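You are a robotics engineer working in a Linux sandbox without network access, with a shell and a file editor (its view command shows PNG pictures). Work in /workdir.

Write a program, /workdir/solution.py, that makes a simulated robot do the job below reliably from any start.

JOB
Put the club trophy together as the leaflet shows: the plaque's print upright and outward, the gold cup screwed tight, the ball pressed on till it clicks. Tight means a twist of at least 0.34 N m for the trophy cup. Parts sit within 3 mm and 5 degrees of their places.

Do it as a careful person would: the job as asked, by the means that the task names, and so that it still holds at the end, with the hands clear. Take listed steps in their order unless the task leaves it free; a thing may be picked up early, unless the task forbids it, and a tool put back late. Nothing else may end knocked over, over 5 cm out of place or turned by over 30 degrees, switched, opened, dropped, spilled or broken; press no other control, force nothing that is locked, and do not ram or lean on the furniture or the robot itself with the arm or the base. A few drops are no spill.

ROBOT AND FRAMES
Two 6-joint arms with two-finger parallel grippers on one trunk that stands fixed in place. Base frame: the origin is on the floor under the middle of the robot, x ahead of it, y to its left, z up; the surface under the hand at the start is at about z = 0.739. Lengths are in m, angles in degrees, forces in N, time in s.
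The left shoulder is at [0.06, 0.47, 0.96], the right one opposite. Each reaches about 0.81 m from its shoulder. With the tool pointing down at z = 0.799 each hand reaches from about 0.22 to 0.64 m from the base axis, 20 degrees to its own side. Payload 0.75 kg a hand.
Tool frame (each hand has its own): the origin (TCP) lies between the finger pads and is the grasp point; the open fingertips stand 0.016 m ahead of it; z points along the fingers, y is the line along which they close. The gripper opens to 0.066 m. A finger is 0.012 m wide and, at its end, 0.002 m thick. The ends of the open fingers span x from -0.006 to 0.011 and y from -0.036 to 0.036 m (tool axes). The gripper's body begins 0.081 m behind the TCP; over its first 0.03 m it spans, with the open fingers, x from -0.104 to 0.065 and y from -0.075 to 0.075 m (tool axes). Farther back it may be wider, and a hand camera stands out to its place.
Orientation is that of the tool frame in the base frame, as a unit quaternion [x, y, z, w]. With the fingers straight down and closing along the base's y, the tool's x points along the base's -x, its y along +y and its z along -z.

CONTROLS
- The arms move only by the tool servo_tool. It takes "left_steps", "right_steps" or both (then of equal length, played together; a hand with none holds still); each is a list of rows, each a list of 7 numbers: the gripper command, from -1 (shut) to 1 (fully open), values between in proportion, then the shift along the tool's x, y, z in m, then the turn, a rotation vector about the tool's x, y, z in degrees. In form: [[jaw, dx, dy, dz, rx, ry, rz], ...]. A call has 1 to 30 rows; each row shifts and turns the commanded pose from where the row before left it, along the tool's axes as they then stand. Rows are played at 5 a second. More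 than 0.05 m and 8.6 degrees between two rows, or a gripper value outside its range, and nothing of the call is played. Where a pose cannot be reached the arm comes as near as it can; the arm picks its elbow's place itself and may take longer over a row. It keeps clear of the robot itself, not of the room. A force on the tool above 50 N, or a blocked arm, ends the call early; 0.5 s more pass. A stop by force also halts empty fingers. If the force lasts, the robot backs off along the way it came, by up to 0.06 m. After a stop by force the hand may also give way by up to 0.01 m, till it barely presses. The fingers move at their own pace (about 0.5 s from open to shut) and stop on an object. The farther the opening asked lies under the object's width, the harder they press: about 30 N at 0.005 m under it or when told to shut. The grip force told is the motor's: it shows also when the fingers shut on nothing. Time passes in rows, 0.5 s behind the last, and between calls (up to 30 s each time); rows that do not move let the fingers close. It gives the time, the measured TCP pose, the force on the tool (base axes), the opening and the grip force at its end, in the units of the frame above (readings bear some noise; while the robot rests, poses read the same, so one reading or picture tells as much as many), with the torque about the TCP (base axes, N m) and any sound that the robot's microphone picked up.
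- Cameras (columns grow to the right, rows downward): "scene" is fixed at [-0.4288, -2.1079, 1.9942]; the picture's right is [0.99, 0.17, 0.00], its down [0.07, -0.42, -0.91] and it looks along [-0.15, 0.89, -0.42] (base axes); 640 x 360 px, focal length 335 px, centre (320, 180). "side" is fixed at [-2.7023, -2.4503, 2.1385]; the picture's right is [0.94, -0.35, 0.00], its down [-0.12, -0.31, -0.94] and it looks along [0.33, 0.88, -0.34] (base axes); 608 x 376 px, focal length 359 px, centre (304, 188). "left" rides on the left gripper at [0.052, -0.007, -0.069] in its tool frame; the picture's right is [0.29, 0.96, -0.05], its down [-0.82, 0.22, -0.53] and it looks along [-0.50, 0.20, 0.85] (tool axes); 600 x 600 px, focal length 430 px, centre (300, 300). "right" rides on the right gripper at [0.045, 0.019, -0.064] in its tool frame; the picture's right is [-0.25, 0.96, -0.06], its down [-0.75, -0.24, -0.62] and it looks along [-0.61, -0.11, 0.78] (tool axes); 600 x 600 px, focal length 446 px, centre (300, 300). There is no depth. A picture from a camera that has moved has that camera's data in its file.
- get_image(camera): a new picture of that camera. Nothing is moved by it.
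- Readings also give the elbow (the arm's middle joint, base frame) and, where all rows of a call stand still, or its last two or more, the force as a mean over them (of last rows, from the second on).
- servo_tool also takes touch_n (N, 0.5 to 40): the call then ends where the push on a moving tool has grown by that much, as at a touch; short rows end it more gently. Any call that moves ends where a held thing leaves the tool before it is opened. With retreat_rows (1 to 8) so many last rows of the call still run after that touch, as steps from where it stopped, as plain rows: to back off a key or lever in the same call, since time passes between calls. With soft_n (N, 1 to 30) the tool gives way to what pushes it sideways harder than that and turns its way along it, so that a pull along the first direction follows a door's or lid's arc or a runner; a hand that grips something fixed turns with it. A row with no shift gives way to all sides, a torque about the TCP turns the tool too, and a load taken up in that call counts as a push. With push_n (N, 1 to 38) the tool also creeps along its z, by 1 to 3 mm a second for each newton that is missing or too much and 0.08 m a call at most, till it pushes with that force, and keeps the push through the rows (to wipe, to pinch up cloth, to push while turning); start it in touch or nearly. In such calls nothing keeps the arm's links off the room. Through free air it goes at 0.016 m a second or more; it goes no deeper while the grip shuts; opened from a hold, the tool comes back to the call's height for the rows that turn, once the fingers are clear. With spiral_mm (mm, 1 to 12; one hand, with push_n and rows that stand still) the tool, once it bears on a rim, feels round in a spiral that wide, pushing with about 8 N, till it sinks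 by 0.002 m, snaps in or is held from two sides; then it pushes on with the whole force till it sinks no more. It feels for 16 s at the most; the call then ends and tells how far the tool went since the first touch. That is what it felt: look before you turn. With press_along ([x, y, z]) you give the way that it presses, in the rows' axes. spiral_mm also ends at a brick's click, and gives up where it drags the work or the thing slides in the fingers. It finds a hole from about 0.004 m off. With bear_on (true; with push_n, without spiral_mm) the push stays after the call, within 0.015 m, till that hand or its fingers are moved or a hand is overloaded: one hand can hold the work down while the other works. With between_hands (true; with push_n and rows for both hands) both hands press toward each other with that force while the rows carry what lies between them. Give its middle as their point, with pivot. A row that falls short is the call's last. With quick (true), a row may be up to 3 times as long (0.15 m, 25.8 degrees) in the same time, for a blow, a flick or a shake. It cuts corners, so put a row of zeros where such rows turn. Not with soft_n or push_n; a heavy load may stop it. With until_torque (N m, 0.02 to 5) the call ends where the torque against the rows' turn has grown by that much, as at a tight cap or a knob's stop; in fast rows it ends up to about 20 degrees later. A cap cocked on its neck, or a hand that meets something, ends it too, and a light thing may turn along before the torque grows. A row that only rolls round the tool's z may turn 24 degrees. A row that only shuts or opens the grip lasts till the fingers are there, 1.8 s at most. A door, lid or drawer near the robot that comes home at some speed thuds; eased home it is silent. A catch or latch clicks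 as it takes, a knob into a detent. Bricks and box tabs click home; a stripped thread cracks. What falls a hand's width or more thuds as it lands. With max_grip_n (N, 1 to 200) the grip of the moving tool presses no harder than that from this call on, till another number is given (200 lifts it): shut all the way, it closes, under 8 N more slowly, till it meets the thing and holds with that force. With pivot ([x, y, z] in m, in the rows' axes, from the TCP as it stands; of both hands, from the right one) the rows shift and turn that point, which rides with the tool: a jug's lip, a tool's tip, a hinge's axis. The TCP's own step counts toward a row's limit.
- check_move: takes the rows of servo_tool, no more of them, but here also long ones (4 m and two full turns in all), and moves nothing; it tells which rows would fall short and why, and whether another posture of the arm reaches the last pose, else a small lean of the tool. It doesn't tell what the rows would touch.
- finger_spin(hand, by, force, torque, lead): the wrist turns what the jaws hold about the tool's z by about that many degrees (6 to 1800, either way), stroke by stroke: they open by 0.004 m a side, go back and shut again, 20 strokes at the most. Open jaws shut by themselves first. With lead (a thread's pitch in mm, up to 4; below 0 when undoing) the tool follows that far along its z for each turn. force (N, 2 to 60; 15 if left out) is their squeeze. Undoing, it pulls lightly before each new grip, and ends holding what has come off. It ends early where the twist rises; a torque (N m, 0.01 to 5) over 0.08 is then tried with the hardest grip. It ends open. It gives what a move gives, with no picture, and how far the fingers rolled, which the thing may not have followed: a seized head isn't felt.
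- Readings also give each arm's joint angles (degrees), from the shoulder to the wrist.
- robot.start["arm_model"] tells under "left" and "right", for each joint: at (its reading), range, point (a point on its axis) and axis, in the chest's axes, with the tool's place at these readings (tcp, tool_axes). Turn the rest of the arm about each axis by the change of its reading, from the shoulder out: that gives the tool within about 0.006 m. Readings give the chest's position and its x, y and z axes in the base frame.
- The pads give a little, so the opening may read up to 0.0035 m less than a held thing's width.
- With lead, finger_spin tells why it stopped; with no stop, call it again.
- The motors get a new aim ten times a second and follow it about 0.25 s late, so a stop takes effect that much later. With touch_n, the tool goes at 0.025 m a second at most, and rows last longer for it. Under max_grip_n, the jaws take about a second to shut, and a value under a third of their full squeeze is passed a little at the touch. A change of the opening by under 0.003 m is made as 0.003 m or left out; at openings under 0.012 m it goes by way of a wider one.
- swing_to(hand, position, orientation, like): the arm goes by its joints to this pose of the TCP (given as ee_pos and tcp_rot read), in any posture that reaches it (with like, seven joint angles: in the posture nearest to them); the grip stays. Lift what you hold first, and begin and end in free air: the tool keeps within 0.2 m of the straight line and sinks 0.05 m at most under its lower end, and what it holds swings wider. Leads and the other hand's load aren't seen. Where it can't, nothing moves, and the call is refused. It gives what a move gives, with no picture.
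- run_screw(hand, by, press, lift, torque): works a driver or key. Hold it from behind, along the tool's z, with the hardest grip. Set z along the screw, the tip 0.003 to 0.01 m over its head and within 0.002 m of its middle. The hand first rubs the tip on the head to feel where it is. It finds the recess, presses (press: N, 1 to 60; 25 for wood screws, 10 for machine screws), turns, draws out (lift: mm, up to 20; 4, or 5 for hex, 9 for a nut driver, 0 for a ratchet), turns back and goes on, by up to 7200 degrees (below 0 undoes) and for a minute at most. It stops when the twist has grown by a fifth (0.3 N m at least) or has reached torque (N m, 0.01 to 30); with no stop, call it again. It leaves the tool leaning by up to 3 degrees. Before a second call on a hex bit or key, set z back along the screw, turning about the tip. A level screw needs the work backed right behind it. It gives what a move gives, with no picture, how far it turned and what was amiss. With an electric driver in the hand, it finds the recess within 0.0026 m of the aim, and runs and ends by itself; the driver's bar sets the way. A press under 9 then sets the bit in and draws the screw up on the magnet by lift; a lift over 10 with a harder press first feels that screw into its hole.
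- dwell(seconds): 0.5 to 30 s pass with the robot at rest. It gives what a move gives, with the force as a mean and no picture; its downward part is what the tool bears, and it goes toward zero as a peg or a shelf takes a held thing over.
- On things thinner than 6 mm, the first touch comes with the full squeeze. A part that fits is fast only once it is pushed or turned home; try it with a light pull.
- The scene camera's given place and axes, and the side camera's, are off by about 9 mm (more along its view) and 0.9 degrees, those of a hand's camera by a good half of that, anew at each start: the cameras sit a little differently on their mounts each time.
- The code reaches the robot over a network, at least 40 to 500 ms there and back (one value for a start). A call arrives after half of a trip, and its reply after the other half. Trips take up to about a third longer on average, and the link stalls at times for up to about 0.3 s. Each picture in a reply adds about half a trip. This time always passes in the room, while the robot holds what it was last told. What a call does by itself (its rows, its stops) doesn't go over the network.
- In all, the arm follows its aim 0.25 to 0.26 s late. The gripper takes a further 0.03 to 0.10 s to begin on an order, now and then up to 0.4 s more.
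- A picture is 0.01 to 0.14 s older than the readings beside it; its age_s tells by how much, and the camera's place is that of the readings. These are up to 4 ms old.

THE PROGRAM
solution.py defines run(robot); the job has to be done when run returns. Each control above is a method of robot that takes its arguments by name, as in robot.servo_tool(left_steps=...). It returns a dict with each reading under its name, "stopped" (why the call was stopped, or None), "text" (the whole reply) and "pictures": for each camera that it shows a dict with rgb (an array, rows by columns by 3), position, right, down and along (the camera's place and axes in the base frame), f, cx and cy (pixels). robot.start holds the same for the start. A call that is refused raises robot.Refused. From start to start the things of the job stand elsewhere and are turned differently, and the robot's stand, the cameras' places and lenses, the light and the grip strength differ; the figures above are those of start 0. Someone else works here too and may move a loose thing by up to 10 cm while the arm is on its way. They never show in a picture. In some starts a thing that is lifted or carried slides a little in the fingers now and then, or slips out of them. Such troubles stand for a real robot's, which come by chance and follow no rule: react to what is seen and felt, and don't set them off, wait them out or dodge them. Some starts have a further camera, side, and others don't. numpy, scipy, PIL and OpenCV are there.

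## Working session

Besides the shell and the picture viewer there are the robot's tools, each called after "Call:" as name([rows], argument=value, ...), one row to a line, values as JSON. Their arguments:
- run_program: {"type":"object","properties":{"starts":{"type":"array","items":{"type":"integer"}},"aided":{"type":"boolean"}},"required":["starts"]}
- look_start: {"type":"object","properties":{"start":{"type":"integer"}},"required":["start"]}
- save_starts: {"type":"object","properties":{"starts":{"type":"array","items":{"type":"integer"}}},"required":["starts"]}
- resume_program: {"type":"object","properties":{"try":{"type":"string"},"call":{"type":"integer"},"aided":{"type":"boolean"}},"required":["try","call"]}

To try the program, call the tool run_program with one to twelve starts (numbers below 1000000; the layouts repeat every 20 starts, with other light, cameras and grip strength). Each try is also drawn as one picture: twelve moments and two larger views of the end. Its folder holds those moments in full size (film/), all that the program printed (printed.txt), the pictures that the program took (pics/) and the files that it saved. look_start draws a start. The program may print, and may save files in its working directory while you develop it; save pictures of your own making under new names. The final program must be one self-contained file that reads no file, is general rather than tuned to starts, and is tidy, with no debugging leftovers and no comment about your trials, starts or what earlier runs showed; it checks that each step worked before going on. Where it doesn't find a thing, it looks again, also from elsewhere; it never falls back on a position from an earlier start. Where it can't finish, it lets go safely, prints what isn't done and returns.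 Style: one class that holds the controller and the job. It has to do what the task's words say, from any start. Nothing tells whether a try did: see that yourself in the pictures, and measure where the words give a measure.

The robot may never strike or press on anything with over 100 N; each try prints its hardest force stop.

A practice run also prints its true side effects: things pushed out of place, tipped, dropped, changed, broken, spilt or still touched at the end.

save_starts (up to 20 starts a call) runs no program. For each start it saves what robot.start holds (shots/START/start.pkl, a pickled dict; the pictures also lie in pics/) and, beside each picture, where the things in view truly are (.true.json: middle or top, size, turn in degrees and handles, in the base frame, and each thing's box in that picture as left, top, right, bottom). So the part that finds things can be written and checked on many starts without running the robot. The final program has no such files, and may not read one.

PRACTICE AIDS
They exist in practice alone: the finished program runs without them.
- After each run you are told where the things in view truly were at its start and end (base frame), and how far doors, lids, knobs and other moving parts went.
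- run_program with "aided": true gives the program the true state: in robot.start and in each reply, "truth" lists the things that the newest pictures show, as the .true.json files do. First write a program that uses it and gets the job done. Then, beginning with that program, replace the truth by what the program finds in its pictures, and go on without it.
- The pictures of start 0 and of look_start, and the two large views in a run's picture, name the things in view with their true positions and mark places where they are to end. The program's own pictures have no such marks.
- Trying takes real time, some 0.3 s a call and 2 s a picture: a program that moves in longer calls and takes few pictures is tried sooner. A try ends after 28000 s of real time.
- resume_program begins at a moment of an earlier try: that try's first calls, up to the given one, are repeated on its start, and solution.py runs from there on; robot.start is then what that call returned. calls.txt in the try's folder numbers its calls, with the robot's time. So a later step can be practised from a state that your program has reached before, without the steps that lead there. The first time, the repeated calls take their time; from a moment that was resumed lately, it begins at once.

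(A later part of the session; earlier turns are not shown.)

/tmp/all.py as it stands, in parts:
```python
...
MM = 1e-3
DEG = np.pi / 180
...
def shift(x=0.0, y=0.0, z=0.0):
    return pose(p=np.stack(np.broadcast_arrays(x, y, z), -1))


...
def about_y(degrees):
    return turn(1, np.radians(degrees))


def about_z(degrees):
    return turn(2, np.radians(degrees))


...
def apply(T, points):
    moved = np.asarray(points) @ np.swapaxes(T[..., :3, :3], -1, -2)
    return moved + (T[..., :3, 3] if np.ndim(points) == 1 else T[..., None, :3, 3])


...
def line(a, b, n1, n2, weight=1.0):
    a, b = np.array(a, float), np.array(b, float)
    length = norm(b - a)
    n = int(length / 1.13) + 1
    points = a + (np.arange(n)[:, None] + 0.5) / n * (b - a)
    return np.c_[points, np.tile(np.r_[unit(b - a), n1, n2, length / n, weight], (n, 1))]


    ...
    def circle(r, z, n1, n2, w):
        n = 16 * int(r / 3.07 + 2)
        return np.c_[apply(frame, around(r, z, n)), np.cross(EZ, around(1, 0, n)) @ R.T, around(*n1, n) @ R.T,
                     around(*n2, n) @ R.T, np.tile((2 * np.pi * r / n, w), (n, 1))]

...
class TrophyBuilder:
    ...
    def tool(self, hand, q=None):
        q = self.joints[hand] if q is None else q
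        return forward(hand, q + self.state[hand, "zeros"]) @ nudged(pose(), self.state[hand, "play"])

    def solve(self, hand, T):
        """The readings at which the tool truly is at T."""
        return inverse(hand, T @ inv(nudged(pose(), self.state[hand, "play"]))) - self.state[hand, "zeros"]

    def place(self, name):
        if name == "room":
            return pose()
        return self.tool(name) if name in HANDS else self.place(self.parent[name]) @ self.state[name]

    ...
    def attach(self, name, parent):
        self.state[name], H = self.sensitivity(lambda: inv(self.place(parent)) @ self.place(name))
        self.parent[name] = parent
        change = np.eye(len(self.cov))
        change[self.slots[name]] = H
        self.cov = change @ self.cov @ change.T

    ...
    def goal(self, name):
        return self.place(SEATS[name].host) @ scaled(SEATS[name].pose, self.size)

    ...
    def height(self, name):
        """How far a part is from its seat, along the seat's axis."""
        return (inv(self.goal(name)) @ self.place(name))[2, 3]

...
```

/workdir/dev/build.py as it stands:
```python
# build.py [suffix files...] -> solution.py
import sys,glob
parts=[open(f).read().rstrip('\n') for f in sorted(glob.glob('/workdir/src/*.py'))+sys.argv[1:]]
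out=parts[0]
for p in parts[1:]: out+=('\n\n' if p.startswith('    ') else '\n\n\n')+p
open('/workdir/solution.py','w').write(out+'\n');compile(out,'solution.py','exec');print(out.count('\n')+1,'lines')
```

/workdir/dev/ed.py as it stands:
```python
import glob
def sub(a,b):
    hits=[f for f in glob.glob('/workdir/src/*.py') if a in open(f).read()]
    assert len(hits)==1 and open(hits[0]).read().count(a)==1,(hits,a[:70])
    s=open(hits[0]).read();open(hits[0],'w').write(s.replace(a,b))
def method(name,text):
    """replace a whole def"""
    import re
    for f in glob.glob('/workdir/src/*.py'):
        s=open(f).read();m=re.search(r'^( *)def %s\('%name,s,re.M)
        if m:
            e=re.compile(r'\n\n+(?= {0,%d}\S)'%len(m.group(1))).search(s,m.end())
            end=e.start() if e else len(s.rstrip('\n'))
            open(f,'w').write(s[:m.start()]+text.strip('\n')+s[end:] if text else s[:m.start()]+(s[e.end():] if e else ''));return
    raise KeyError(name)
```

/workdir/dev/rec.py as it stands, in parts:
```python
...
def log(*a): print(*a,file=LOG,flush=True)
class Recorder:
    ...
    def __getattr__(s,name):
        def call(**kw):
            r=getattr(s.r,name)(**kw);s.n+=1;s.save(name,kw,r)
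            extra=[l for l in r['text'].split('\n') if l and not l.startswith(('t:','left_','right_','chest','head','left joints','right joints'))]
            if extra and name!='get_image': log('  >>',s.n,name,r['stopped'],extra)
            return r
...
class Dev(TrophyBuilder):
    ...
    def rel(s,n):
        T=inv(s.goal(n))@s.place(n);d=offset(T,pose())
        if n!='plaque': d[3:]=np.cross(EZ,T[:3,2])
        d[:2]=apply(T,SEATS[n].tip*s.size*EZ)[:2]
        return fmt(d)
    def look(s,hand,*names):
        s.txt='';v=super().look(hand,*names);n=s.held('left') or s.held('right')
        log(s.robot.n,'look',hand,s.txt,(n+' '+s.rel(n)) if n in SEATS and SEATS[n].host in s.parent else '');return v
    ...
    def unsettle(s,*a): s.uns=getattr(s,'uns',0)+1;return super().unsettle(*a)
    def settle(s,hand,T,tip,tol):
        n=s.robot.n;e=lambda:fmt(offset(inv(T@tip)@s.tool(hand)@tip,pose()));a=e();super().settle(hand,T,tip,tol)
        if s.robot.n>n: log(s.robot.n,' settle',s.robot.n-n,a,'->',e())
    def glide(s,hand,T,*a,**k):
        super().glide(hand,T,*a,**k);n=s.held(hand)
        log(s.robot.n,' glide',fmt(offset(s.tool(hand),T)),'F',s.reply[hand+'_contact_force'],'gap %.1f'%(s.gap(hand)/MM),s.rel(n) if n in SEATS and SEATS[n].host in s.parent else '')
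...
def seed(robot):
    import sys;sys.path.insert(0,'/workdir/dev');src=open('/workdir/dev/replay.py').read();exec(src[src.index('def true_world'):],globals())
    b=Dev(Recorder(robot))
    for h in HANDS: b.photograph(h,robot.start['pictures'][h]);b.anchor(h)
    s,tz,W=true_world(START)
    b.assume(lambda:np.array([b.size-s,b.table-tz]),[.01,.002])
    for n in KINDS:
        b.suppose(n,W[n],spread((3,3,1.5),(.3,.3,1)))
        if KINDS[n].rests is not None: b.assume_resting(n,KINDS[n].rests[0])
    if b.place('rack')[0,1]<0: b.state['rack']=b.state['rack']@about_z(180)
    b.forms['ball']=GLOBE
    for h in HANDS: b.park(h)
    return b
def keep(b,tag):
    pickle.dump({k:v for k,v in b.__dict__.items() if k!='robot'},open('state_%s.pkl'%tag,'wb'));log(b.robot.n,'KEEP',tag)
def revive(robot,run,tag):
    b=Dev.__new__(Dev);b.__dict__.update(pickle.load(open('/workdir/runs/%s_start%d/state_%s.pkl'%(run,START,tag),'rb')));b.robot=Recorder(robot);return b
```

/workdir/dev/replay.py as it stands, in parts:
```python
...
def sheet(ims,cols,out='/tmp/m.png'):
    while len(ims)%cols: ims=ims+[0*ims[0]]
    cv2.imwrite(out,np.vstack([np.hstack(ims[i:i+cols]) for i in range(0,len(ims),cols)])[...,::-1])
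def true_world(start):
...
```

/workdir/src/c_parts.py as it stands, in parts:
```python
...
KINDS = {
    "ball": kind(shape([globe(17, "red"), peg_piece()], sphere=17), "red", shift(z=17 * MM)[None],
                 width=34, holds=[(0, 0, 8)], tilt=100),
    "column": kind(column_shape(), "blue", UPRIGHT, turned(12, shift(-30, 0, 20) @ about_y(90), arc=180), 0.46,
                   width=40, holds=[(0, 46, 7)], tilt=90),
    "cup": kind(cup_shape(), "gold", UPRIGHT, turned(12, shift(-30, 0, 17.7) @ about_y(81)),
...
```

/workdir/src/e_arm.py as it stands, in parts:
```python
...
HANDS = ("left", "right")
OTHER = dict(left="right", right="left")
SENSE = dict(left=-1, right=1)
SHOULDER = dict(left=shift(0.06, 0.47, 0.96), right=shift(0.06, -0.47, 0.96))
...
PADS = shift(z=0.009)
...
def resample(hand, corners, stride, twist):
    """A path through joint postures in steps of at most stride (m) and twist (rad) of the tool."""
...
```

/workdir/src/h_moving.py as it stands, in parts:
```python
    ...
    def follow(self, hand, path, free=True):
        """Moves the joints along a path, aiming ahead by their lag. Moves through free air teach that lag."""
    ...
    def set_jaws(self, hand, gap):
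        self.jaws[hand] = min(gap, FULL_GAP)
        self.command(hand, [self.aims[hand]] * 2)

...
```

```bash
cd /workdir && for s in 6 19 11; do echo S$s; grep -v "settle 1 " runs/013_start$s/log.txt | awk '!/glide/ || /gap [345][0-9].* \[/' | sed 's/size.*table [0-9.]*//' | cut -c1-135; done
```

```text
S6
[ 1.   -0.07] [-0.43 -0.18  0.03]
column 0.03305785123966942 left
4 == pick left column t 10 cpu 1  tilt 10
7 look left  col(1.0 s0.71 d9.3) 
9 look left  col(1.0 s0.72 d0.4) 
13  glide [-0.9 -0.8 0.1 | -0.4 0.1 -0.2] F [-1.2, -0.4, -4.0] gap 40.6 [63.7 297.4 -0.8 | -0.4 -0.0 0.0]
14 look left  col(1.0 s0.73 d0.8) column [64.4 297.7 -0.4 | -0.3 -0.2 0.0]
14 == insert left column t 27 cpu 2 
17 look left  col(1.0 s0.67 d0.1) column [-1.2 0.5 105.3 | 0.5 -0.0 0.0]
19 look right  bas(0.8 s0.67 d23.7) col(0.8 s0.80 d6.3) column [-1.6 5.9 104.3 | 1.7 -0.6 0.0]
21 look right  bas(0.7 s0.73 d7.3) col(0.6 s0.83 d2.6) column [0.5 8.3 102.9 | 2.0 -0.6 0.0]
22  glide [-1.5 0.1 4.9 | -0.3 -0.2 0.1] F [0.3, -2.3, 2.4] gap 40.6 [-1.3 0.2 19.5 | -0.3 -0.2 0.0]
24 look right  bas(0.6 s0.74 d0.3) col(0.5 s0.76 d1.3) column [-1.1 -2.0 12.0 | -0.2 -0.3 0.0]
28  settle 4 [2.1 -0.8 0.5 | 0.4 -0.2 0.0] -> [-1.5 -0.4 -1.6 | 0.1 -0.1 -0.0]
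29  glide [0.2 1.6 -1.7 | 0.2 -0.1 0.0] F [-5.1, 8.3, 0.0] gap 40.6 [0.7 1.7 -0.1 | 0.1 -0.1 0.0]
30 look right  bas(0.5 s0.75 d0.2) col(0.4 s0.78 d0.7) column [0.4 1.0 -0.0 | 0.2 -0.3 0.0]
31  glide [0.4 0.1 2.8 | -0.1 -0.1 -0.0] F [-1.2, 1.6, 5.3] gap 40.6 [0.5 -0.1 -0.2 | -0.1 -0.1 0.0]
32 look right  bas(0.6 s0.75 d0.1) col(0.5 s0.78 d0.2) column [0.5 -0.1 -0.1 | -0.0 -0.2 0.0]
32 == release left column base t 70 cpu 4 
35 look right  bas(0.6 s0.74 d0.1) col(0.9 s0.76 d0.6) 
FINAL column [0.4 -0.3 0.3 | -0.3 -0.7 0.0]
disc 0.5303294480204862 left
35 == pick left disc t 75 cpu 5  tilt 30
39 look left  dis(1.0 s0.83 d2.2) 
41 look left  dis(1.0 s0.80 d0.7) 
44  settle 2 [1.5 0.4 -2.9 | -0.3 0.3 -0.1] -> [0.2 0.5 0.1 | -0.1 0.1 0.1]
46  glide [2.2 -0.6 -1.9 | 0.1 -0.6 0.2] F [2.8, -3.6, -3.5] gap 54.2 [-107.9 131.9 -64.8 | 0.3 -0.8 0.0]
47 look left  dis(0.9 s0.79 d0.5) disc [-108.3 132.1 -65.0 | 0.4 -1.0 0.0]
47 == insert left disc t 103 cpu 5 
49 look left  dis(0.9 s0.83 d0.1) disc [2.1 0.9 42.7 | 0.4 -0.5 0.0]
52 look right  bas(0.5 s0.66 d1.7) col(1.0 s0.77 d0.3) dis(0.9 s0.78 d0.7) disc [2.2 -0.1 42.4 | 0.0 -0.2 0.0]
55 look right  bas(0.3 s0.66 d3.0) col(1.0 s0.78 d0.2) dis(0.7 s0.77 d0.6) disc [2.2 0.1 42.3 | 0.0 -0.3 0.0]
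56  glide [-0.2 -0.7 3.1 | 0.1 -0.1 -0.3] F [1.2, -0.5, 1.1] gap 54.2 [-0.4 -0.6 34.5 | 0.0 -0.1 0.0]
58  settle 2 [-0.7 0.1 6.1 | -0.1 -0.1 -0.0] -> [-0.8 -0.4 0.3 | -0.1 -0.2 0.0]
59 look right  bas(0.3 s0.67 d0.3) dis(0.7 s0.75 d0.7) disc [-0.4 -1.3 28.8 | 0.1 -0.1 0.0]
61  glide [-0.4 0.9 -0.5 | -0.1 -0.2 -0.1] F [1.2, -1.8, 1.9] gap 54.2 [-0.1 0.9 18.0 | -0.1 -0.1 0.0]
62 look right  bas(0.3 s0.70 d0.2) dis(0.7 s0.76 d0.4) disc [-0.4 1.0 18.0 | -0.3 -0.1 0.0]
63  glide [-0.1 0.2 0.4 | -0.1 -0.0 0.1] F [0.6, -0.2, 1.6] gap 54.2 [-0.1 0.2 4.4 | -0.1 0.0 0.0]
64  glide [-0.1 -0.2 3.5 | -0.2 -0.1 0.1] F [-3.1, 4.9, 6.6] gap 54.2 [-0.1 -0.3 0.5 | -0.2 -0.0 0.0]
65  glide [-0.1 -0.2 3.5 | -0.2 -0.1 0.0] F [-1.3, 0.4, 6.0] gap 54.2 [-0.1 -0.3 0.5 | -0.2 -0.0 0.0]
66 look right  bas(0.3 s0.62 d0.2) dis(0.7 s0.75 d0.4) disc [-0.4 -0.3 0.5 | -0.3 -0.1 0.0]
66 == release left disc base t 146 cpu 8 
69 look right  bas(0.3 s0.69 d0.1) dis(0.9 s0.71 d0.4) 
FINAL disc [-0.8 -0.1 0.5 | -0.1 0.1 0.0]
cup 0.03305785123966942 left
69 == pick left cup t 150 cpu 8  tilt 10
73 look left  cup(0.8 s0.80 d1.7) 
75 look left  cup(0.8 s0.83 d0.5) 
77  settle 2 [-0.3 1.0 -4.1 | -0.2 0.1 0.1] -> [-1.1 -0.4 0.2 | 0.4 -0.3 0.1]
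81  glide [-1.2 2.4 -2.0 | 0.3 -0.0 0.0] F [-1.1, 0.9, -6.1] gap 52.2 [-72.0 247.3 -77.8 | 0.4 -0.2 0.0]
82 look left  cup(0.9 s0.81 d0.2) cup [-72.0 247.2 -77.7 | 0.3 0.1 -0.0]
82 == insert left cup t 178 cpu 9 
84 look left  cup(0.9 s0.82 d0.1) cup [0.4 2.6 31.2 | 0.5 -0.0 0.0]
86 look right  bas(0.6 s0.64 d0.2) col(0.5 s0.78 d0.3) dis(0.9 s0.76 d0.8) cup(0.8 s0.76 d1.4) cup [-0.2 3.9 31.6 | 0.9 0.0 -0.0]
88 look right  bas(0.3 s0.76 d1.0) col(0.6 s0.74 d0.2) dis(0.9 s0.72 d0.1) cup(0.9 s0.67 d0.9) cup [0.1 4.3 31.3 | 0.8 0.0 -0.0]
89  glide [-0.0 0.6 -2.4 | 0.4 0.2 -0.0] F [1.5, -2.7, 0.0] gap 52.2 [0.0 1.0 16.6 | 0.4 0.1 -0.0]
93  settle 4 [-0.7 -0.8 0.6 | -0.4 0.2 -0.0] -> [-0.4 0.3 0.3 | -0.2 0.0 0.3]
94 look right  bas(0.3 s0.76 d0.1) cup(0.7 s0.56 d0.3) cup [0.4 -0.2 16.5 | 0.0 0.2 -0.0]
95  glide [0.5 -0.2 -0.2 | -0.1 -0.0 0.0] F [5.1, -6.2, 0.3] gap 52.2 [0.5 -0.4 5.8 | -0.1 0.0 0.0]
96 look right  bas(0.3 s0.77 d0.0) cup(0.7 s0.58 d0.2) cup [0.4 -0.2 5.8 | -0.1 0.1 0.0]
97  glide [0.5 -0.7 7.8 | -0.5 -0.4 0.1] F [1.9, -2.5, 13.8] gap 52.2 [0.6 -1.5 4.8 | -0.6 -0.3 0.0]
98  glide [0.5 -0.7 7.8 | -0.8 -0.5 -0.0] F [0.4, 1.7, 13.6] gap 52.2 [0.6 -1.8 4.8 | -0.9 -0.3 0.0]
99 look right  bas(0.3 s0.75 d0.5) cup(0.7 s0.64 d0.9) cup [0.7 -0.7 4.4 | -0.6 -0.3 0.0]
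99 KEEP cup
S19
[1.   0.07] [-0.57 -0.13  0.03]
column 0.03305785123966942 left
4 == pick left column t 10 cpu 1  tilt 10
8 look left  col(1.0 s0.67 d5.1) 
10 look left  col(1.0 s0.71 d0.6) 
13  settle 3 [-2.0 -2.4 -1.4 | -0.0 0.1 -0.5] -> [-0.8 -0.8 0.5 | -0.3 -0.0 -0.3]
16  glide [-1.4 0.6 -1.0 | -0.0 -0.1 -0.0] F [-1.2, 1.1, -5.4] gap 40.8 [-13.7 -319.8 -2.4 | 0.1 0.3 -0.0]
17 look left  col(1.0 s0.69 d0.4) column [-13.1 -320.0 -2.1 | -0.0 -0.5 0.0]
17 == insert left column t 33 cpu 2 
20 look left  col(1.0 s0.62 d0.2) column [0.6 -0.1 111.1 | 0.2 -0.2 0.0]
22 look right  bas(0.6 s0.69 d18.0) col(0.9 s0.59 d10.9) column [6.2 4.9 113.1 | -0.9 1.0 0.0]
26 look right  bas(0.4 s0.74 d9.4) col(0.5 s0.64 d3.0!) column [8.3 10.1 112.5 | 3.5 -0.5 0.0]
27  glide [0.6 -0.6 -0.0 | -0.1 -0.0 -0.0] F [1.8, -1.4, 2.3] gap 40.6 [-0.8 0.5 14.7 | 0.1 0.1 -0.0]
29 look right  bas(0.3 s0.65 d0.3) col(0.8 s0.76 d0.7) column [-0.2 0.3 12.4 | -0.5 -0.4 0.0]
30  glide [-0.3 -1.0 0.4 | -0.0 0.1 0.0] F [1.7, -2.7, 1.9] gap 40.6 [0.1 1.1 2.1 | 0.0 -0.1 0.0]
31 look right  bas(0.3 s0.67 d0.1) col(0.8 s0.73 d0.2) column [0.1 0.8 2.3 | -0.1 -0.2 0.0]
32  glide [0.6 -1.6 4.0 | -0.1 -0.0 -0.0] F [0.0, -1.5, 9.4] gap 40.6 [-1.0 1.5 1.0 | 0.0 0.0 -0.0]
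33  glide [0.4 -1.5 3.9 | -0.2 -0.1 0.1] F [2.3, -2.0, 10.3] gap 40.6 [-0.9 1.5 0.9 | 0.2 0.1 -0.0]
34 look right  bas(0.3 s0.63 d0.1) col(0.8 s0.71 d0.2) column [-1.0 1.4 0.9 | 0.0 0.1 -0.0]
34 == release left column base t 84 cpu 4 
37 look right  bas(0.3 s0.65 d0.1) col(1.0 s0.74 d0.4) 
FINAL column [-0.8 1.5 1.1 | -0.4 -0.2 0.0]
disc 0.2 left
37 == pick left disc t 88 cpu 5  tilt 0
43 look left  dis(1.0 s0.78 d2.8) 
45 look left  dis(1.0 s0.81 d0.9) 
47  settle 2 [-0.9 0.1 -1.8 | 0.1 -0.2 0.0] -> [-0.1 0.4 -0.5 | -0.1 0.0 -0.2]
51  glide [-1.3 1.3 -1.2 | 0.2 0.1 0.0] F [-0.5, 1.1, -4.9] gap 56.2 [-19.5 -151.3 -64.7 | -0.2 -0.1 0.0]
52 look left  dis(1.0 s0.70 d0.7) disc [-19.2 -151.2 -64.2 | -0.4 -0.1 0.0]
52 == insert left disc t 127 cpu 6 
54 look left  dis(1.0 s0.80 d0.2) disc [-0.9 -0.3 46.8 | 0.3 -0.1 0.0]
56 look right  bas(0.5 s0.64 d8.6) col(1.0 s0.73 d1.4) dis(0.9 s0.52 d1.6) disc [0.6 0.1 45.8 | 0.6 -0.2 0.0]
58 look right  bas(0.3 s0.70 d0.7) col(1.0 s0.80 d0.4) dis(0.8 s0.54 d1.8) disc [-0.9 -0.2 45.1 | 0.3 -0.1 0.0]
59  glide [-0.1 0.4 -0.5 | -0.2 0.0 0.1] F [1.5, -1.5, 1.9] gap 56.2 [0.2 -0.3 31.3 | 0.2 0.0 -0.0]
61  settle 2 [0.2 -0.3 2.5 | 0.2 0.0 0.0] -> [0.2 -0.4 -0.9 | -0.3 -0.2 0.0]
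62 look right  bas(0.3 s0.71 d0.2) dis(0.8 s0.55 d0.1) disc [0.1 -0.3 27.7 | -0.3 -0.3 0.0]
63  glide [0.4 -0.5 1.8 | -0.1 -0.1 0.0] F [1.2, -1.0, 2.0] gap 56.2 [-0.6 0.4 20.5 | 0.0 0.1 -0.0]
64 look right  bas(0.3 s0.71 d0.1) dis(0.8 s0.55 d0.1) disc [-0.6 0.5 20.4 | -0.1 0.2 0.0]
65  glide [-0.4 -0.2 2.4 | -0.2 -0.1 0.1] F [1.3, -1.9, 1.0] gap 56.2 [0.3 0.4 8.8 | 0.2 0.1 -0.0]
66  glide [0.1 -0.5 4.1 | -0.2 -0.1 -0.0] F [1.2, -2.4, 10.0] gap 56.2 [-0.3 0.5 1.1 | 0.2 0.2 -0.0]
67  glide [0.1 -0.5 4.2 | -0.3 -0.1 0.0] F [1.9, -2.9, 10.5] gap 56.2 [-0.3 0.5 1.2 | 0.2 0.2 -0.0]
68 look right  bas(0.3 s0.71 d0.1) dis(0.7 s0.58 d0.3) disc [-0.6 0.6 1.1 | 0.2 0.2 -0.0]
68 == release left disc base t 161 cpu 9 
71 look right  bas(0.3 s0.71 d0.1) dis(0.9 s0.71 d0.6) 
FINAL disc [-0.6 0.7 0.5 | 0.2 0.1 -0.0]
cup 0.0 left
71 == pick left cup t 166 cpu 9  tilt 0
75 look left  cup(0.8 s0.84 d3.0) 
77 look left  cup(0.8 s0.85 d1.5) 
79  settle 2 [0.8 -0.9 -3.3 | 0.0 0.3 0.1] -> [-1.3 -0.6 0.5 | 0.4 -0.3 0.0]
  >> 82 servo_tool stopped in row 8 (left hand): the held thing left the tool; the commanded pose is now the measured one ['stopped in 
83 XX pick RuntimeError('the left arm stopped: stopped in row 8 (left hand): the held thing left the tool; the commanded pose is now th
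S11
[ 1.   -0.07] [-0.13 -0.    0.03]
column 0.0 left
4 == pick left column t 10 cpu 1  tilt 0
7 look left  col(1.0 s0.70 d6.2) 
9 look left  col(1.0 s0.71 d1.2) 
14  glide [-1.0 0.3 -3.4 | 0.4 0.3 -0.1] F [-0.6, 1.1, -5.0] gap 39.0 [-4.2 147.2 -2.2 | 0.6 0.6 -0.0]
15 look left  col(1.0 s0.67 d1.2) column [-4.1 146.8 -3.0 | 0.7 0.5 -0.0]
15 == insert left column t 26 cpu 2 
17 look left  col(1.0 s0.62 d0.3) column [-0.1 1.4 104.7 | 0.1 0.5 -0.0]
20 look right  bas(0.4 s0.55 d18.1) col(0.9 s0.77 d4.4) column [-3.7 -3.7 103.7 | -1.0 1.0 0.0]
23 look right  bas(0.7 s0.70 d8.3) col(0.5 s0.76 d2.3) column [-1.2 -2.6 103.4 | -1.2 1.2 0.0]
24  glide [-2.3 -1.3 0.9 | 0.1 -0.2 0.1] F [1.2, -0.5, 1.8] gap 39.0 [-2.0 -1.4 15.1 | 0.1 -0.2 0.0]
28  settle 4 [-2.0 -1.4 3.9 | 0.1 -0.2 0.0] -> [-0.2 -0.2 0.2 | 0.2 -0.0 0.0]
29 look right  bas(0.5 s0.67 d0.3) col(0.5 s0.80 d0.4) column [-0.2 -0.2 11.7 | 0.2 -0.2 0.0]
30  glide [-0.3 -0.2 0.7 | -0.0 0.2 0.0] F [0.0, -0.3, 1.4] gap 39.0 [-0.4 -0.2 2.0 | -0.0 0.2 0.0]
31 look right  bas(0.5 s0.66 d0.2) col(0.5 s0.77 d0.3) column [-0.4 -0.2 2.2 | 0.0 0.1 -0.0]
32  glide [-0.4 -0.9 3.5 | 0.0 -0.1 0.1] F [-0.3, -3.4, 10.9] gap 39.0 [-0.2 -1.0 0.5 | 0.0 -0.1 0.0]
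33  glide [-0.3 -1.0 3.5 | -0.1 -0.1 0.0] F [0.2, -2.6, 15.3] gap 39.0 [-0.0 -1.0 0.5 | -0.1 -0.1 0.0]
34 look right  bas(0.5 s0.64 d0.2) col(0.5 s0.78 d0.4) column [0.0 -0.9 0.8 | 0.0 -0.2 0.0]
34 == release left column base t 66 cpu 4 
37 look right  bas(0.5 s0.69 d0.2) col(1.0 s0.75 d0.3) 
FINAL column [-0.1 -1.0 0.9 | 0.6 -0.2 0.0]
disc 0.2 left
37 == pick left disc t 71 cpu 5  tilt 0
43 look left  dis(1.0 s0.86 d5.7) 
45 look left  dis(1.0 s0.86 d0.7) 
49  glide [-0.0 0.2 -0.2 | -0.0 0.1 -0.1] F [-1.0, 0.8, -5.4] gap 52.4 [86.4 112.0 -59.2 | 0.1 -0.0 0.0]
50 look left  dis(0.9 s0.85 d0.5) disc [86.0 111.9 -59.6 | -0.1 0.5 0.0]
50 == insert left disc t 104 cpu 6 
52 look left  dis(0.9 s0.86 d0.0) disc [-1.1 -0.2 49.5 | -0.2 -0.2 0.0]
54 look right  bas(0.3 s0.67 d8.1) col(1.0 s0.74 d0.5) dis(0.7 s0.57 d3.8) disc [2.6 -1.6 49.5 | -0.1 -0.6 0.0]
57 look right  bas(0.5 s0.67 d3.3) col(1.0 s0.64 d0.4) dis(0.9 s0.69 d0.8) disc [2.3 -1.4 49.2 | -0.4 -0.7 0.0]
58  glide [-1.6 -0.2 -1.4 | -0.0 -0.1 0.1] F [0.7, -1.3, 1.8] gap 52.4 [-1.6 -0.4 29.2 | -0.0 -0.1 0.0]
63  settle 5 [-1.3 1.0 1.6 | -0.1 -0.1 0.0] -> [-0.9 0.4 -0.1 | -0.0 -0.1 0.0]
64 look right  bas(0.5 s0.66 d0.2) dis(0.9 s0.65 d0.1) disc [-0.9 -0.3 27.4 | -0.1 -0.1 0.0]
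67  settle 3 [-0.9 0.5 -0.2 | -0.1 0.0 -0.0] -> [-0.4 0.1 0.6 | -0.2 -0.0 0.0]
68  glide [-0.8 0.2 -0.4 | -0.1 -0.1 0.0] F [0.6, -1.8, 2.2] gap 52.4 [-0.8 0.0 17.1 | -0.1 -0.1 0.0]
69 look right  bas(0.5 s0.69 d0.1) dis(0.9 s0.64 d0.3) disc [-0.8 0.0 17.3 | -0.0 -0.1 0.0]
70  glide [-1.2 -0.1 0.5 | 0.0 -0.0 -0.0] F [0.2, -2.0, 1.5] gap 52.4 [-1.2 -0.2 3.8 | 0.0 -0.0 0.0]
71  glide [-1.0 -0.1 3.7 | -0.1 -0.1 0.0] F [-1.9, 0.6, 10.7] gap 52.4 [-1.0 -0.3 0.7 | -0.1 -0.1 0.0]
72  glide [-1.0 -0.1 3.7 | -0.2 -0.0 -0.1] F [-3.7, 4.9, 10.7] gap 52.4 [-1.0 -0.3 0.7 | -0.1 -0.0 0.0]
73 look right  bas(0.5 s0.67 d0.1) dis(0.8 s0.67 d0.6) disc [-0.7 -0.4 1.2 | -0.2 0.0 0.0]
73 == release left disc base t 146 cpu 9 
76 look right  bas(0.5 s0.71 d0.1) dis(0.9 s0.62 d0.4) 
FINAL disc [-0.9 -0.2 1.5 | 0.1 -0.4 0.0]
cup 0.03305785123966942 right
76 == pick right cup t 151 cpu 9  tilt 10
81 look right  cup(0.7 s0.89 d4.1) 
83 look right  cup(0.7 s0.91 d0.3) 
87  glide [-0.4 -0.6 -1.1 | -0.0 -0.1 -0.0] F [-0.6, -0.2, -4.9] gap 50.0 [92.3 -221.6 -72.6 | -0.0 -0.3 0.0]
88 look right  cup(0.7 s0.75 d0.3) cup [92.0 -221.3 -72.5 | 0.4 -0.1 0.0]
88 == insert right cup t 178 cpu 10 
90 look right  cup(0.7 s0.83 d0.3) cup [0.8 -1.1 33.9 | 0.4 0.4 -0.0]
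92 look left  bas(0.5 s0.70 d2.4) col(0.5 s0.66 d0.2) dis(1.0 s0.80 d1.6) cup(0.8 s0.61 d2.7) cup [3.5 -1.7 34.0 | 0.2 0.2 -0.0]
96 look left  bas(0.4 s0.69 d2.9) col(0.6 s0.69 d0.3) dis(1.0 s0.73 d1.0) cup(0.9 s0.71 d1.1) cup [3.5 -1.4 34.4 | 0.3 0.1 -0.0]
97  glide [-0.4 -1.4 -4.5 | -0.3 0.1 0.0] F [0.4, 2.0, 1.5] gap 50.0 [-0.3 -1.7 14.0 | -0.3 0.1 0.0]
99 look left  bas(0.4 s0.70 d0.2) cup(0.9 s0.74 d0.5) cup [-0.2 -0.2 17.1 | 0.2 -0.1 0.0]
107  settle 8 [0.2 0.1 1.6 | -0.2 0.1 -0.0] -> [0.0 -0.0 2.2 | -0.6 0.4 0.1]
108  glide [-0.3 0.3 1.2 | 0.3 -0.1 0.1] F [0.6, 1.6, 2.4] gap 50.0 [-0.3 0.5 6.7 | 0.3 -0.0 0.0]
109 look left  bas(0.4 s0.69 d0.4) cup(0.9 s0.77 d0.1) cup [-0.4 0.4 6.6 | 0.2 0.1 -0.0]
110  glide [-0.4 0.4 7.7 | 0.2 -0.5 0.4] F [-4.7, -7.3, 8.9] gap 50.0 [-0.0 0.6 4.7 | 0.2 -0.4 0.0]
111  glide [-0.3 0.5 7.7 | 0.2 -0.3 0.5] F [-2.9, -3.8, 14.9] gap 50.0 [-0.1 0.7 4.7 | 0.2 -0.3 0.0]
112 look left  bas(0.4 s0.71 d0.1) cup(0.9 s0.76 d0.1) cup [-0.1 0.4 4.7 | 0.1 -0.2 0.0]
112 KEEP cup
```

```bash
cd /workdir && sed -i "s/if extra and name!='get_image': log('  >>',s.n,name,r\['stopped'\],extra)/if extra and name!='get_image': log('  >>',s.n,name,extra,[k for k in r if k not in s.start])/" dev/rec.py && cat > /tmp/t.py <<'E'
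def run(robot):
    b=revive(robot,'013','cup');h=b.parent['cup'];o=OTHER[h]
    def st(tag): log(b.robot.n,tag,'F',b.reply[h+'_contact_force'],'M',b.reply[h+'_moment'],'lag',np.degrees(b.aims[h]-b.joints[h]),b.rel('cup'),'yaw %.1f'%(np.arctan2(*b.place('base')[1::-1,0])/DEG))
    def tru(): 
        r=robot.get_image(camera=o);log([(t['name'][-4:],t['centre'],t['yaw']) for t in r['truth'] if t['name'][-3:] in('cup','ase')])
    b.attach('cup','base');b.set_jaws(h,1);b.unsettle('cup',.5);b.look(o,'base','cup');st('released');tru()
    b.glide(h,b.tool(h)@shift(z=-.03))
    grip=shift(0,0,.052*b.size)@about_y(180)@shift(z=-.008)
    for k in range(8):
        A=b.goal('cup')@shift(z=b.height('cup'))
        sp=np.arange(0,360,5);q=b.solve(h,A@about_z(sp)@grip);a0=sp[np.argmin(np.abs(q[:,5]*SENSE[h]+np.radians(140)))]
        b.glide(h,A@about_z(a0+0)@grip) if 0 else b.follow(h,resample(h,[b.joints[h],b.solve(h,A@about_z(a0)@grip)],.02,8*DEG))
        b.settle(h,A@about_z(a0)@grip,PADS,.7*MM);b.attach('cup',h);b.set_jaws(h,0);st('gripped')
        for j in range(4):
            b.follow(h,b.solve(h,A@shift(z=-.003)@about_z(a0-j*70-np.arange(7,71,7))@grip),free=False);st('turn %d'%(k*280+j*70+70))
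            if abs(b.reply[h+'_moment'][2])>.6: break
        done=abs(b.reply[h+'_moment'][2])>.3
        b.attach('cup','base');b.set_jaws(h,1);b.unsettle('cup',.5);b.look(o,'base','cup');st('released');tru()
        if done: break
    keep(b,'screwed')
E
python dev/build.py dev/rec.py /tmp/t.py
```

```text
1492 lines
```

Call:
resume_program(try="013_start6", call=99, aided=true)

```text
start 6: the program ran to its end; ended at 514 s after 133 calls; force stops 0; side effects: the hand isn't clear of tr cup; picture: runs/014_start6/film.png
truly, at the start (base frame, m): trophy base middle [0.365, -0.009, 0.801], turned 13.0 degrees; model cue middle [0.398, -0.183, 0.831], turned -94.0 degrees; model cue middle [0.394, -0.24, 0.831], turned -94.0 degrees; trophy column middle [0.362, 0.287, 0.769], turned 54.0 degrees; marble disc middle [0.234, 0.086, 0.744], turned -3.0 degrees; plaque middle [0.266, -0.202, 0.769], turned -94.0 degrees; trophy cup middle [0.249, 0.202, 0.769], turned 119.0 degrees; ball finial middle [0.223, -0.164, 0.758], turned 82.0 degrees; trophy leaflet middle [0.626, 0.228, 0.873], turned -95.0 degrees; wiring chart middle [0.582, -0.217, 0.873], turned 86.0 degrees
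truly, at the end (base frame, m): trophy base middle [0.387, -0.005, 0.801], turned -62.0 degrees; model cue middle [0.398, -0.183, 0.831], turned -94.0 degrees; model cue middle [0.394, -0.24, 0.831], turned -94.0 degrees; trophy column middle [0.378, -0.01, 0.81], turned -162.0 degrees; marble disc middle [0.378, -0.01, 0.848], turned 7.0 degrees; plaque middle [0.266, -0.202, 0.769], turned -94.0 degrees; trophy cup middle [0.378, -0.01, 0.885], turned 38.0 degrees; ball finial middle [0.223, -0.164, 0.758], turned 82.0 degrees; wiring chart middle [0.582, -0.217, 0.873], turned 86.0 degrees; trophy leaflet middle [0.626, 0.228, 0.873], turned -95.0 degrees
```

```bash
cd /workdir && grep -v settle runs/014_start6/log.txt | cut -c1-190
```

```text
2 look right  bas(0.3 s0.75 d0.4) cup(0.7 s0.59 d0.5) 
2 released F [0.8, -1.6, 2.6] M [0.12, 0.11, 0.01] lag [ 0.02 -0.19 -0.18  0.07 -0.26  0.11] [0.7 -0.3 4.2 | -0.2 0.6 0.0] yaw 12.0
[('base', [0.365, -0.009, 0.801], 13.0), (' cup', [0.368, -0.019, 0.89], -128.0)]
3  glide [0.7 0.1 0.8 | 0.0 -0.2 0.2] F [-0.3, 1.2, -2.9] gap 66.1 
7 gripped F [0.6, 0.0, 0.2] M [-0.28, -0.26, 0.0] lag [ 0.26 -2.92  0.42  0.14 -0.13  0.36] [1.2 0.8 4.4 | 0.1 0.5 -0.0] yaw 12.0
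8 turn 70 F [1.1, -1.7, 7.3] M [0.26, 0.04, 0.07] lag [ 0.12 -0.42 -1.24  0.08  0.28 -0.55] [1.8 -1.2 4.1 | 0.5 -0.5 0.0] yaw 12.0
9 turn 140 F [1.9, -0.3, 2.2] M [-0.37, 0.39, 0.05] lag [ 0.11 -0.08 -2.36 -0.12  1.24 -0.53] [0.3 -2.4 3.9 | -0.7 -1.2 0.0] yaw 12.0
10 turn 210 F [4.6, -8.4, 7.1] M [0.45, 0.49, 0.04] lag [ 0.11 -0.34 -2.04 -0.25  0.8  -0.43] [-1.1 -0.7 3.2 | -1.5 -0.4 0.0] yaw 12.0
11 turn 280 F [-0.2, 2.5, 0.1] M [-0.46, 0.39, 0.07] lag [ 0.07 -1.01 -0.67 -0.06 -0.06 -0.56] [-0.3 -0.0 3.1 | -1.1 0.7 0.0] yaw 12.0
13 look right  bas(0.3 s0.76 d0.2) cup(1.0 s0.64 d0.8) 
13 released F [4.1, -7.3, 1.5] M [0.17, 0.01, -0.01] lag [ 0.05 -0.74 -1.59 -0.02  0.83 -0.21] [-0.2 -0.1 3.8 | -0.5 -0.2 0.0] yaw 12.0
[('base', [0.365, -0.01, 0.801], 12.0), (' cup', [0.367, -0.019, 0.889], -47.0)]
26 gripped F [1.1, -3.1, -0.6] M [0.07, 0.05, 0.04] lag [ 0.05 -5.48  5.46  0.01 -2.49  0.29] [-1.6 3.5 -16.1 | 1.3 0.5 -0.0] yaw 12.0
27 turn 350 F [1.4, -2.2, 3.8] M [-0.06, 0.08, 0.05] lag [-0.01 -0.95  1.64 -0.24 -0.53 -0.36] [7.1 -3.5 -14.8 | -0.9 -2.6 0.0] yaw 12.0
28 turn 420 F [-1.8, -0.9, 5.0] M [0.14, 0.16, 0.05] lag [-0.46 -1.46  2.65 -0.33 -1.49 -0.39] [2.6 -13.1 -14.4 | -3.4 -2.5 0.0] yaw 12.0
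29 turn 490 F [-2.2, -5.1, 13.0] M [0.12, 0.15, 0.03] lag [-0.85 -0.33  0.39 -0.56 -0.35 -0.37] [-11.5 -17.8 -14.5 | -4.6 0.4 0.0] yaw 12.0
30 turn 560 F [-9.1, 7.0, 3.2] M [-0.21, 0.01, 0.04] lag [-0.66  0.02 -0.33 -0.55  0.23 -0.37] [-16.1 -11.0 -15.0 | -2.7 2.3 0.0] yaw 12.0
32 look right  bas(0.3 s0.75 d6.2!) cup(-0.9 s0.28 d0.0) 
32 released F [-6.6, 3.9, 4.6] M [-0.01, -0.18, -0.02] lag [-0.68  0.14 -0.35 -0.31  0.5  -0.09] [-16.2 -11.0 -15.0 | -2.7 2.3 0.0] yaw 11.8
[('base', [0.369, -0.004, 0.801], 13.0), (' cup', [0.371, -0.014, 0.889], -156.0)]
38 gripped F [-0.2, -0.3, 2.2] M [0.09, 0.05, 0.07] lag [ 0.12 -0.23 -0.61 -0.01  0.52 -0.08] [-15.7 -10.9 -15.1 | -2.7 2.3 0.0] yaw 11.8
39 turn 630 F [-0.5, 3.5, 1.9] M [-0.02, 0.0, 0.04] lag [ 0.13 -1.39 -0.44 -0.03 -0.05 -0.08] [-15.4 11.3 -15.5 | 1.4 2.9 -0.0] yaw 11.8
40 turn 700 F [6.3, -6.4, 1.0] M [-0.25, 0.69, 0.08] lag [ 0.12 -1.34 -0.55 -0.06  0.25 -0.27] [5.9 17.5 -15.6 | 2.9 -0.5 0.0] yaw 11.8
41 turn 770 F [1.2, 1.2, -0.3] M [0.31, 0.66, 0.07] lag [ 0.14 -1.79  0.27 -0.05 -0.35 -0.7 ] [20.1 0.5 -15.8 | 0.5 -3.2 0.0] yaw 11.8
42 turn 840 F [6.6, -10.8, 6.6] M [0.79, -0.02, 0.03] lag [ 0.09 -1.32 -0.72  0.11  0.46 -0.09] [8.9 -19.2 -16.1 | -3.2 -2.0 0.0] yaw 11.8
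44 look right  bas(0.3 s0.71 d0.9) cup(1.0 s0.68 d23.4!) 
44 released F [-2.4, 4.7, -1.8] M [-0.11, -0.12, -0.01] lag [ 0.09 -1.43 -0.51  0.11  0.19 -0.09] [3.5 -2.3 1.8 | -0.4 -0.5 0.0] yaw 11.5
[('base', [0.369, -0.005, 0.801], 12.0), (' cup', [0.371, -0.015, 0.888], -12.0)]
48 gripped F [-5.8, 7.2, -10.5] M [-0.21, -0.41, -0.05] lag [-0.2  -4.1   1.98 -0.12 -1.36  0.01] [2.1 -1.3 1.1 | -0.1 -0.2 0.0] yaw 11.5
49 turn 910 F [0.7, -2.7, 5.1] M [0.78, 0.2, 0.05] lag [-0.05 -2.19 -0.1  -0.05 -0.37 -0.54] [-2.0 -4.5 0.1 | -0.7 0.5 0.0] yaw 11.5
50 turn 980 F [0.1, -1.2, 0.1] M [0.16, 0.28, 0.05] lag [ 0.09 -2.22  0.21  0.03 -0.51 -0.56] [-4.0 -0.8 0.1 | 0.2 0.8 -0.0] yaw 11.5
51 turn 1050 F [2.7, -3.4, 2.8] M [0.35, 0.5, 0.04] lag [ 0.18 -1.49 -1.34 -0.02  0.67 -0.54] [-1.4 3.2 -0.3 | 0.4 0.0 -0.0] yaw 11.5
52 turn 1120 F [1.1, -2.1, 0.8] M [0.0, 0.18, 0.08] lag [ 0.13 -3.03  1.57 -0.14 -0.89 -0.23] [3.0 1.9 -0.6 | 0.1 -0.6 0.0] yaw 11.5
54 look right  bas(0.3 s0.78 d2.6) cup(1.0 s0.67 d4.3) 
54 released F [6.0, -8.9, 0.6] M [0.08, 0.09, 0.03] lag [ 0.14 -2.63  0.28 -0.14  0.01 -0.18] [-0.3 -0.3 1.9 | -0.3 -0.4 0.0] yaw 11.3
[('base', [0.37, -0.007, 0.801], 12.0), (' cup', [0.372, -0.016, 0.887], 69.0)]
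  >> 64 servo_tool ['left hand out of reach, approached as far as the arm can: row 1 (row 1: the arm is stretched; short by 0.009 m and 0.0 degrees)'] ['left hand out of reach, approached as
67 gripped F [-0.3, -0.8, -8.1] M [0.08, -0.38, 0.01] lag [ 0.39 -2.61 -2.16  0.21  1.06 -0.42] [-1.3 0.5 1.4 | 0.1 -0.4 0.0] yaw 11.3
68 turn 1190 F [2.4, -7.7, -0.2] M [0.69, -0.01, 0.11] lag [ 0.24 -2.17 -3.26  0.03  2.03 -0.9 ] [-1.7 4.0 1.0 | -0.6 1.7 0.0] yaw 11.3
69 turn 1260 F [-8.0, 12.3, -10.2] M [-0.12, -0.5, 0.08] lag [ 0.22 -3.43 -0.74  0.47  0.14 -0.93] [1.7 7.1 1.3 | 2.4 2.0 -0.0] yaw 11.3
70 turn 1330 F [6.7, -9.0, -0.4] M [-0.24, -0.57, 0.03] lag [ 0.29 -2.87 -2.17  0.25  1.41 -0.61] [4.0 4.1 -0.5 | 3.2 0.2 -0.0] yaw 11.3
71 turn 1400 F [-6.4, 12.1, -11.2] M [-0.08, -0.27, 0.05] lag [ 0.42 -3.11 -1.68  0.14  0.74 -0.78] [3.3 3.4 -0.4 | 2.2 -1.3 0.0] yaw 11.3
73 look right  bas(0.3 s0.78 d5.7!) cup(1.0 s0.69 d3.2) 
73 released F [-2.2, 2.3, -2.6] M [0.01, -0.05, 0.02] lag [ 0.44 -2.99 -1.55  0.02  0.86 -0.62] [1.0 -0.1 0.9 | -0.0 -0.4 0.0] yaw 9.2
[('base', [0.374, -0.002, 0.801], 10.0), (' cup', [0.376, -0.011, 0.886], 151.0)]
85 gripped F [1.5, -1.3, 0.3] M [-0.02, 0.29, -0.04] lag [ 0.76 -3.22 -1.93 -0.02  1.02 -0.19] [0.5 -0.3 1.0 | -0.1 -0.3 0.0] yaw 9.2
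86 turn 1470 F [-6.2, 10.4, -8.4] M [-0.65, -0.25, 0.06] lag [ 0.4  -2.31 -2.23  0.01  1.27 -0.63] [2.4 -0.4 1.4 | 0.7 -1.9 0.0] yaw 9.2
87 turn 1540 F [0.2, -1.1, -3.7] M [-0.36, 0.52, 0.05] lag [ 0.48 -2.49 -1.96 -0.44  1.11 -0.97] [0.9 -1.7 1.0 | -1.8 -1.5 0.0] yaw 9.2
88 turn 1610 F [3.8, -9.2, 0.0] M [0.5, 0.9, 0.07] lag [ 0.41 -2.03 -2.98 -0.46  1.61 -0.81] [-1.1 -1.1 0.3 | -2.6 0.8 0.0] yaw 9.2
89 turn 1680 F [3.7, -9.3, 3.5] M [0.49, 0.07, 0.04] lag [ 0.38 -2.59 -1.97 -0.05  0.79 -0.8 ] [-0.3 1.1 -0.2 | -0.3 2.1 0.0] yaw 9.2
91 look right  bas(0.3 s0.73 d2.8!) cup(0.9 s0.69 d1.6) 
91 released F [-2.1, 3.9, -3.0] M [-0.03, 0.03, 0.01] lag [ 0.37 -2.72 -1.62  0.01  0.66 -0.2 ] [0.2 0.0 0.5 | -0.1 -0.2 0.0] yaw 7.4
[('base', [0.376, 0.0, 0.801], 8.0), (' cup', [0.378, -0.01, 0.886], -128.0)]
101 gripped F [7.0, -9.5, 2.3] M [0.37, 0.52, 0.05] lag [ 0.7  -2.73 -2.8  -0.05  1.81 -0.53] [0.3 -0.0 0.4 | -0.3 -0.2 0.0] yaw 7.4
102 turn 1750 F [0.5, -0.9, -5.1] M [0.03, 0.07, 0.05] lag [ 0.39 -2.14 -2.78  0.06  1.68 -0.71] [1.1 -1.0 0.9 | 0.1 -1.0 0.0] yaw 7.4
103 turn 1820 F [-8.0, 12.1, -8.6] M [-0.26, 0.08, 0.14] lag [ 0.42 -2.41 -2.32 -0.31  1.09 -1.17] [-1.1 -0.6 0.5 | -0.8 -0.5 0.0] yaw 7.4
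104 turn 1890 F [-4.3, 3.7, -0.4] M [0.06, 0.29, 0.31] lag [ 0.25 -2.05 -3.09 -0.46  1.77 -1.9 ] [-3.2 -2.0 0.1 | -1.5 0.5 0.0] yaw 7.4
105 turn 1960 F [-1.1, 2.6, -4.5] M [0.19, 0.22, 0.27] lag [ 0.48 -1.98 -3.19 -0.13  1.68 -1.31] [0.1 0.7 0.3 | -0.4 1.0 0.0] yaw 7.4
107 look right  bas(-0.3 s0.25 d0.0) cup(0.9 s0.70 d0.4) 
107 released F [-3.4, 4.3, -3.3] M [0.01, 0.04, 0.0] lag [ 0.49 -2.05 -2.9  -0.03  1.64 -0.38] [1.2 1.1 0.3 | -0.2 -0.2 0.0] yaw 7.3
[('base', [0.384, -0.018, 0.801], -150.0), (' cup', [0.379, -0.009, 0.885], -47.0)]
118 gripped F [-3.1, 3.6, 0.3] M [-0.15, -0.54, -0.01] lag [ 0.51 -0.65 -2.53  0.    2.05 -0.21] [1.7 1.8 0.5 | -0.1 -0.2 0.0] yaw 7.3
119 turn 2030 F [-1.5, -0.6, 1.2] M [0.02, 0.06, 0.42] lag [ 0.59 -0.98 -2.93 -0.25  1.95 -2.34] [3.1 -1.4 -0.0 | -0.6 -0.4 0.0] yaw 7.3
120 turn 2100 F [5.5, -8.7, 9.2] M [0.02, 0.24, 0.48] lag [ 0.59 -1.22 -2.53 -0.35  1.9  -2.1 ] [1.6 -4.1 -0.4 | -1.2 -0.4 0.0] yaw 7.3
121 turn 2170 F [-8.6, 11.7, -5.5] M [-0.53, -0.51, 0.24] lag [ 0.54 -1.33 -2.41 -0.22  1.74 -1.33] [-0.7 -2.9 -0.8 | -1.2 -0.0 0.0] yaw 7.3
122 turn 2240 F [3.1, -5.4, 2.4] M [0.26, 0.1, 0.49] lag [ 0.62 -1.79 -1.51  0.03  1.2  -2.02] [1.2 0.1 -0.9 | -0.6 0.1 0.0] yaw 7.3
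124 look right  bas(-0.3 s0.19 d0.0) cup(0.9 s0.69 d0.8) 
124 released F [3.6, -5.7, 1.2] M [0.13, 0.05, 0.03] lag [ 0.63 -1.79 -1.51 -0.09  1.29 -0.57] [1.6 0.4 -0.1 | -0.2 -0.3 0.0] yaw 7.3
[('base', [0.387, -0.005, 0.801], -62.0), (' cup', [0.378, -0.01, 0.885], 38.0)]
124 KEEP screwed
```

```bash
cd /workdir
cat > /tmp/a.py <<'E'
exec(open('/workdir/dev/replay.py').read())
ims=[]
def px(p): return np.round(np.c_[160-np.atleast_2d(p)[:,1]*330,230-np.atleast_2d(p)[:,0]*330]).astype(np.int32)
for s in range(20):
    k,tz,W=true_world(s);im=np.full((190,320,3),255,np.uint8)
    for h in HANDS:
        for r,c in((.53,(0,200,0)),(.6,(200,200,200))): cv2.circle(im,px(SHOULDER[h][:3,3])[0],int(r*330),c,1,cv2.LINE_AA)
    cv2.line(im,*px([[.187,1],[.187,-1]]),(0,0,0))
    for n,c in dict(ball=(255,0,0),column=(0,0,255),cup=(230,170,0),disc=(150,150,150),rack=(140,80,0),stand=(140,80,0),base=(70,70,70),plaque=(0,0,0)).items():
        cv2.fillConvexPoly(im,cv2.convexHull(px(apply(W[n],KINDS[n].form.corners*k))),c)
    cv2.line(im,*px(apply(W['base'],np.array([[-.04,-.065,0],[.04,-.065,0]])*k)),(255,200,0),3);cv2.circle(im,px(apply(W['base'],[0,-.014,0]))[0],2,(255,255,255),-1)
    cv2.putText(im,str(s),(3,14),0,.5,(0,0,0));im[0]=im[:,0]=0;ims.append(im)
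sheet(ims,4)
E
python /tmp/a.py
```

```text
Traceback (most recent call last):
  File "/tmp/a.py", line 10, in <module>
    cv2.fillConvexPoly(im,cv2.convexHull(px(apply(W[n],KINDS[n].form.corners*k))),c)
                                                  ~^^^
KeyError: 'disc'
```

View /tmp/m.png

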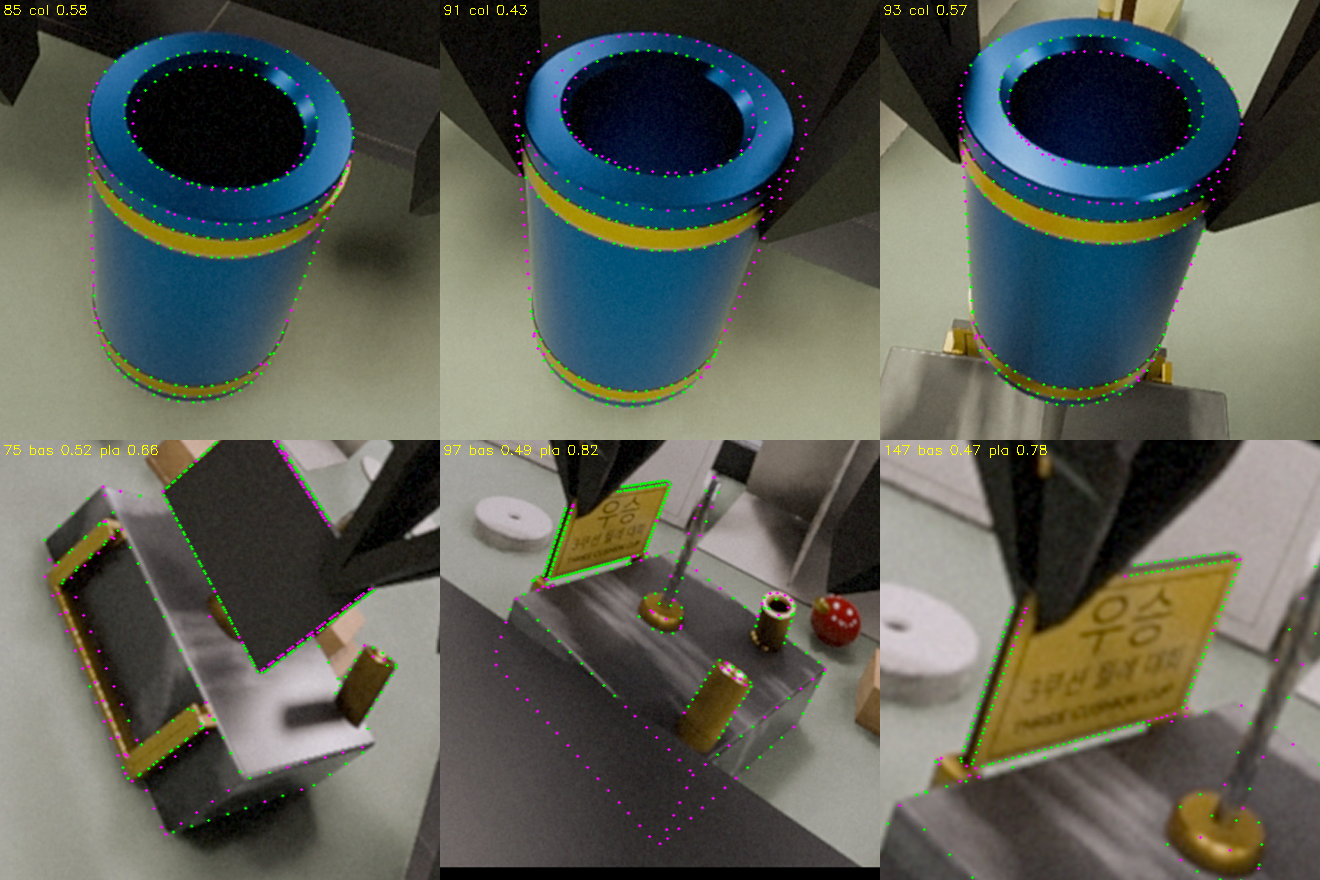

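```bash
cd /workdir && sed -i 's/^        cv2.fillConvexPoly/        if n not in W: print(s,n);continue\n        cv2.fillConvexPoly/' /tmp/a.py && rm /tmp/m.png && python /tmp/a.py
```

```text
18 disc
```

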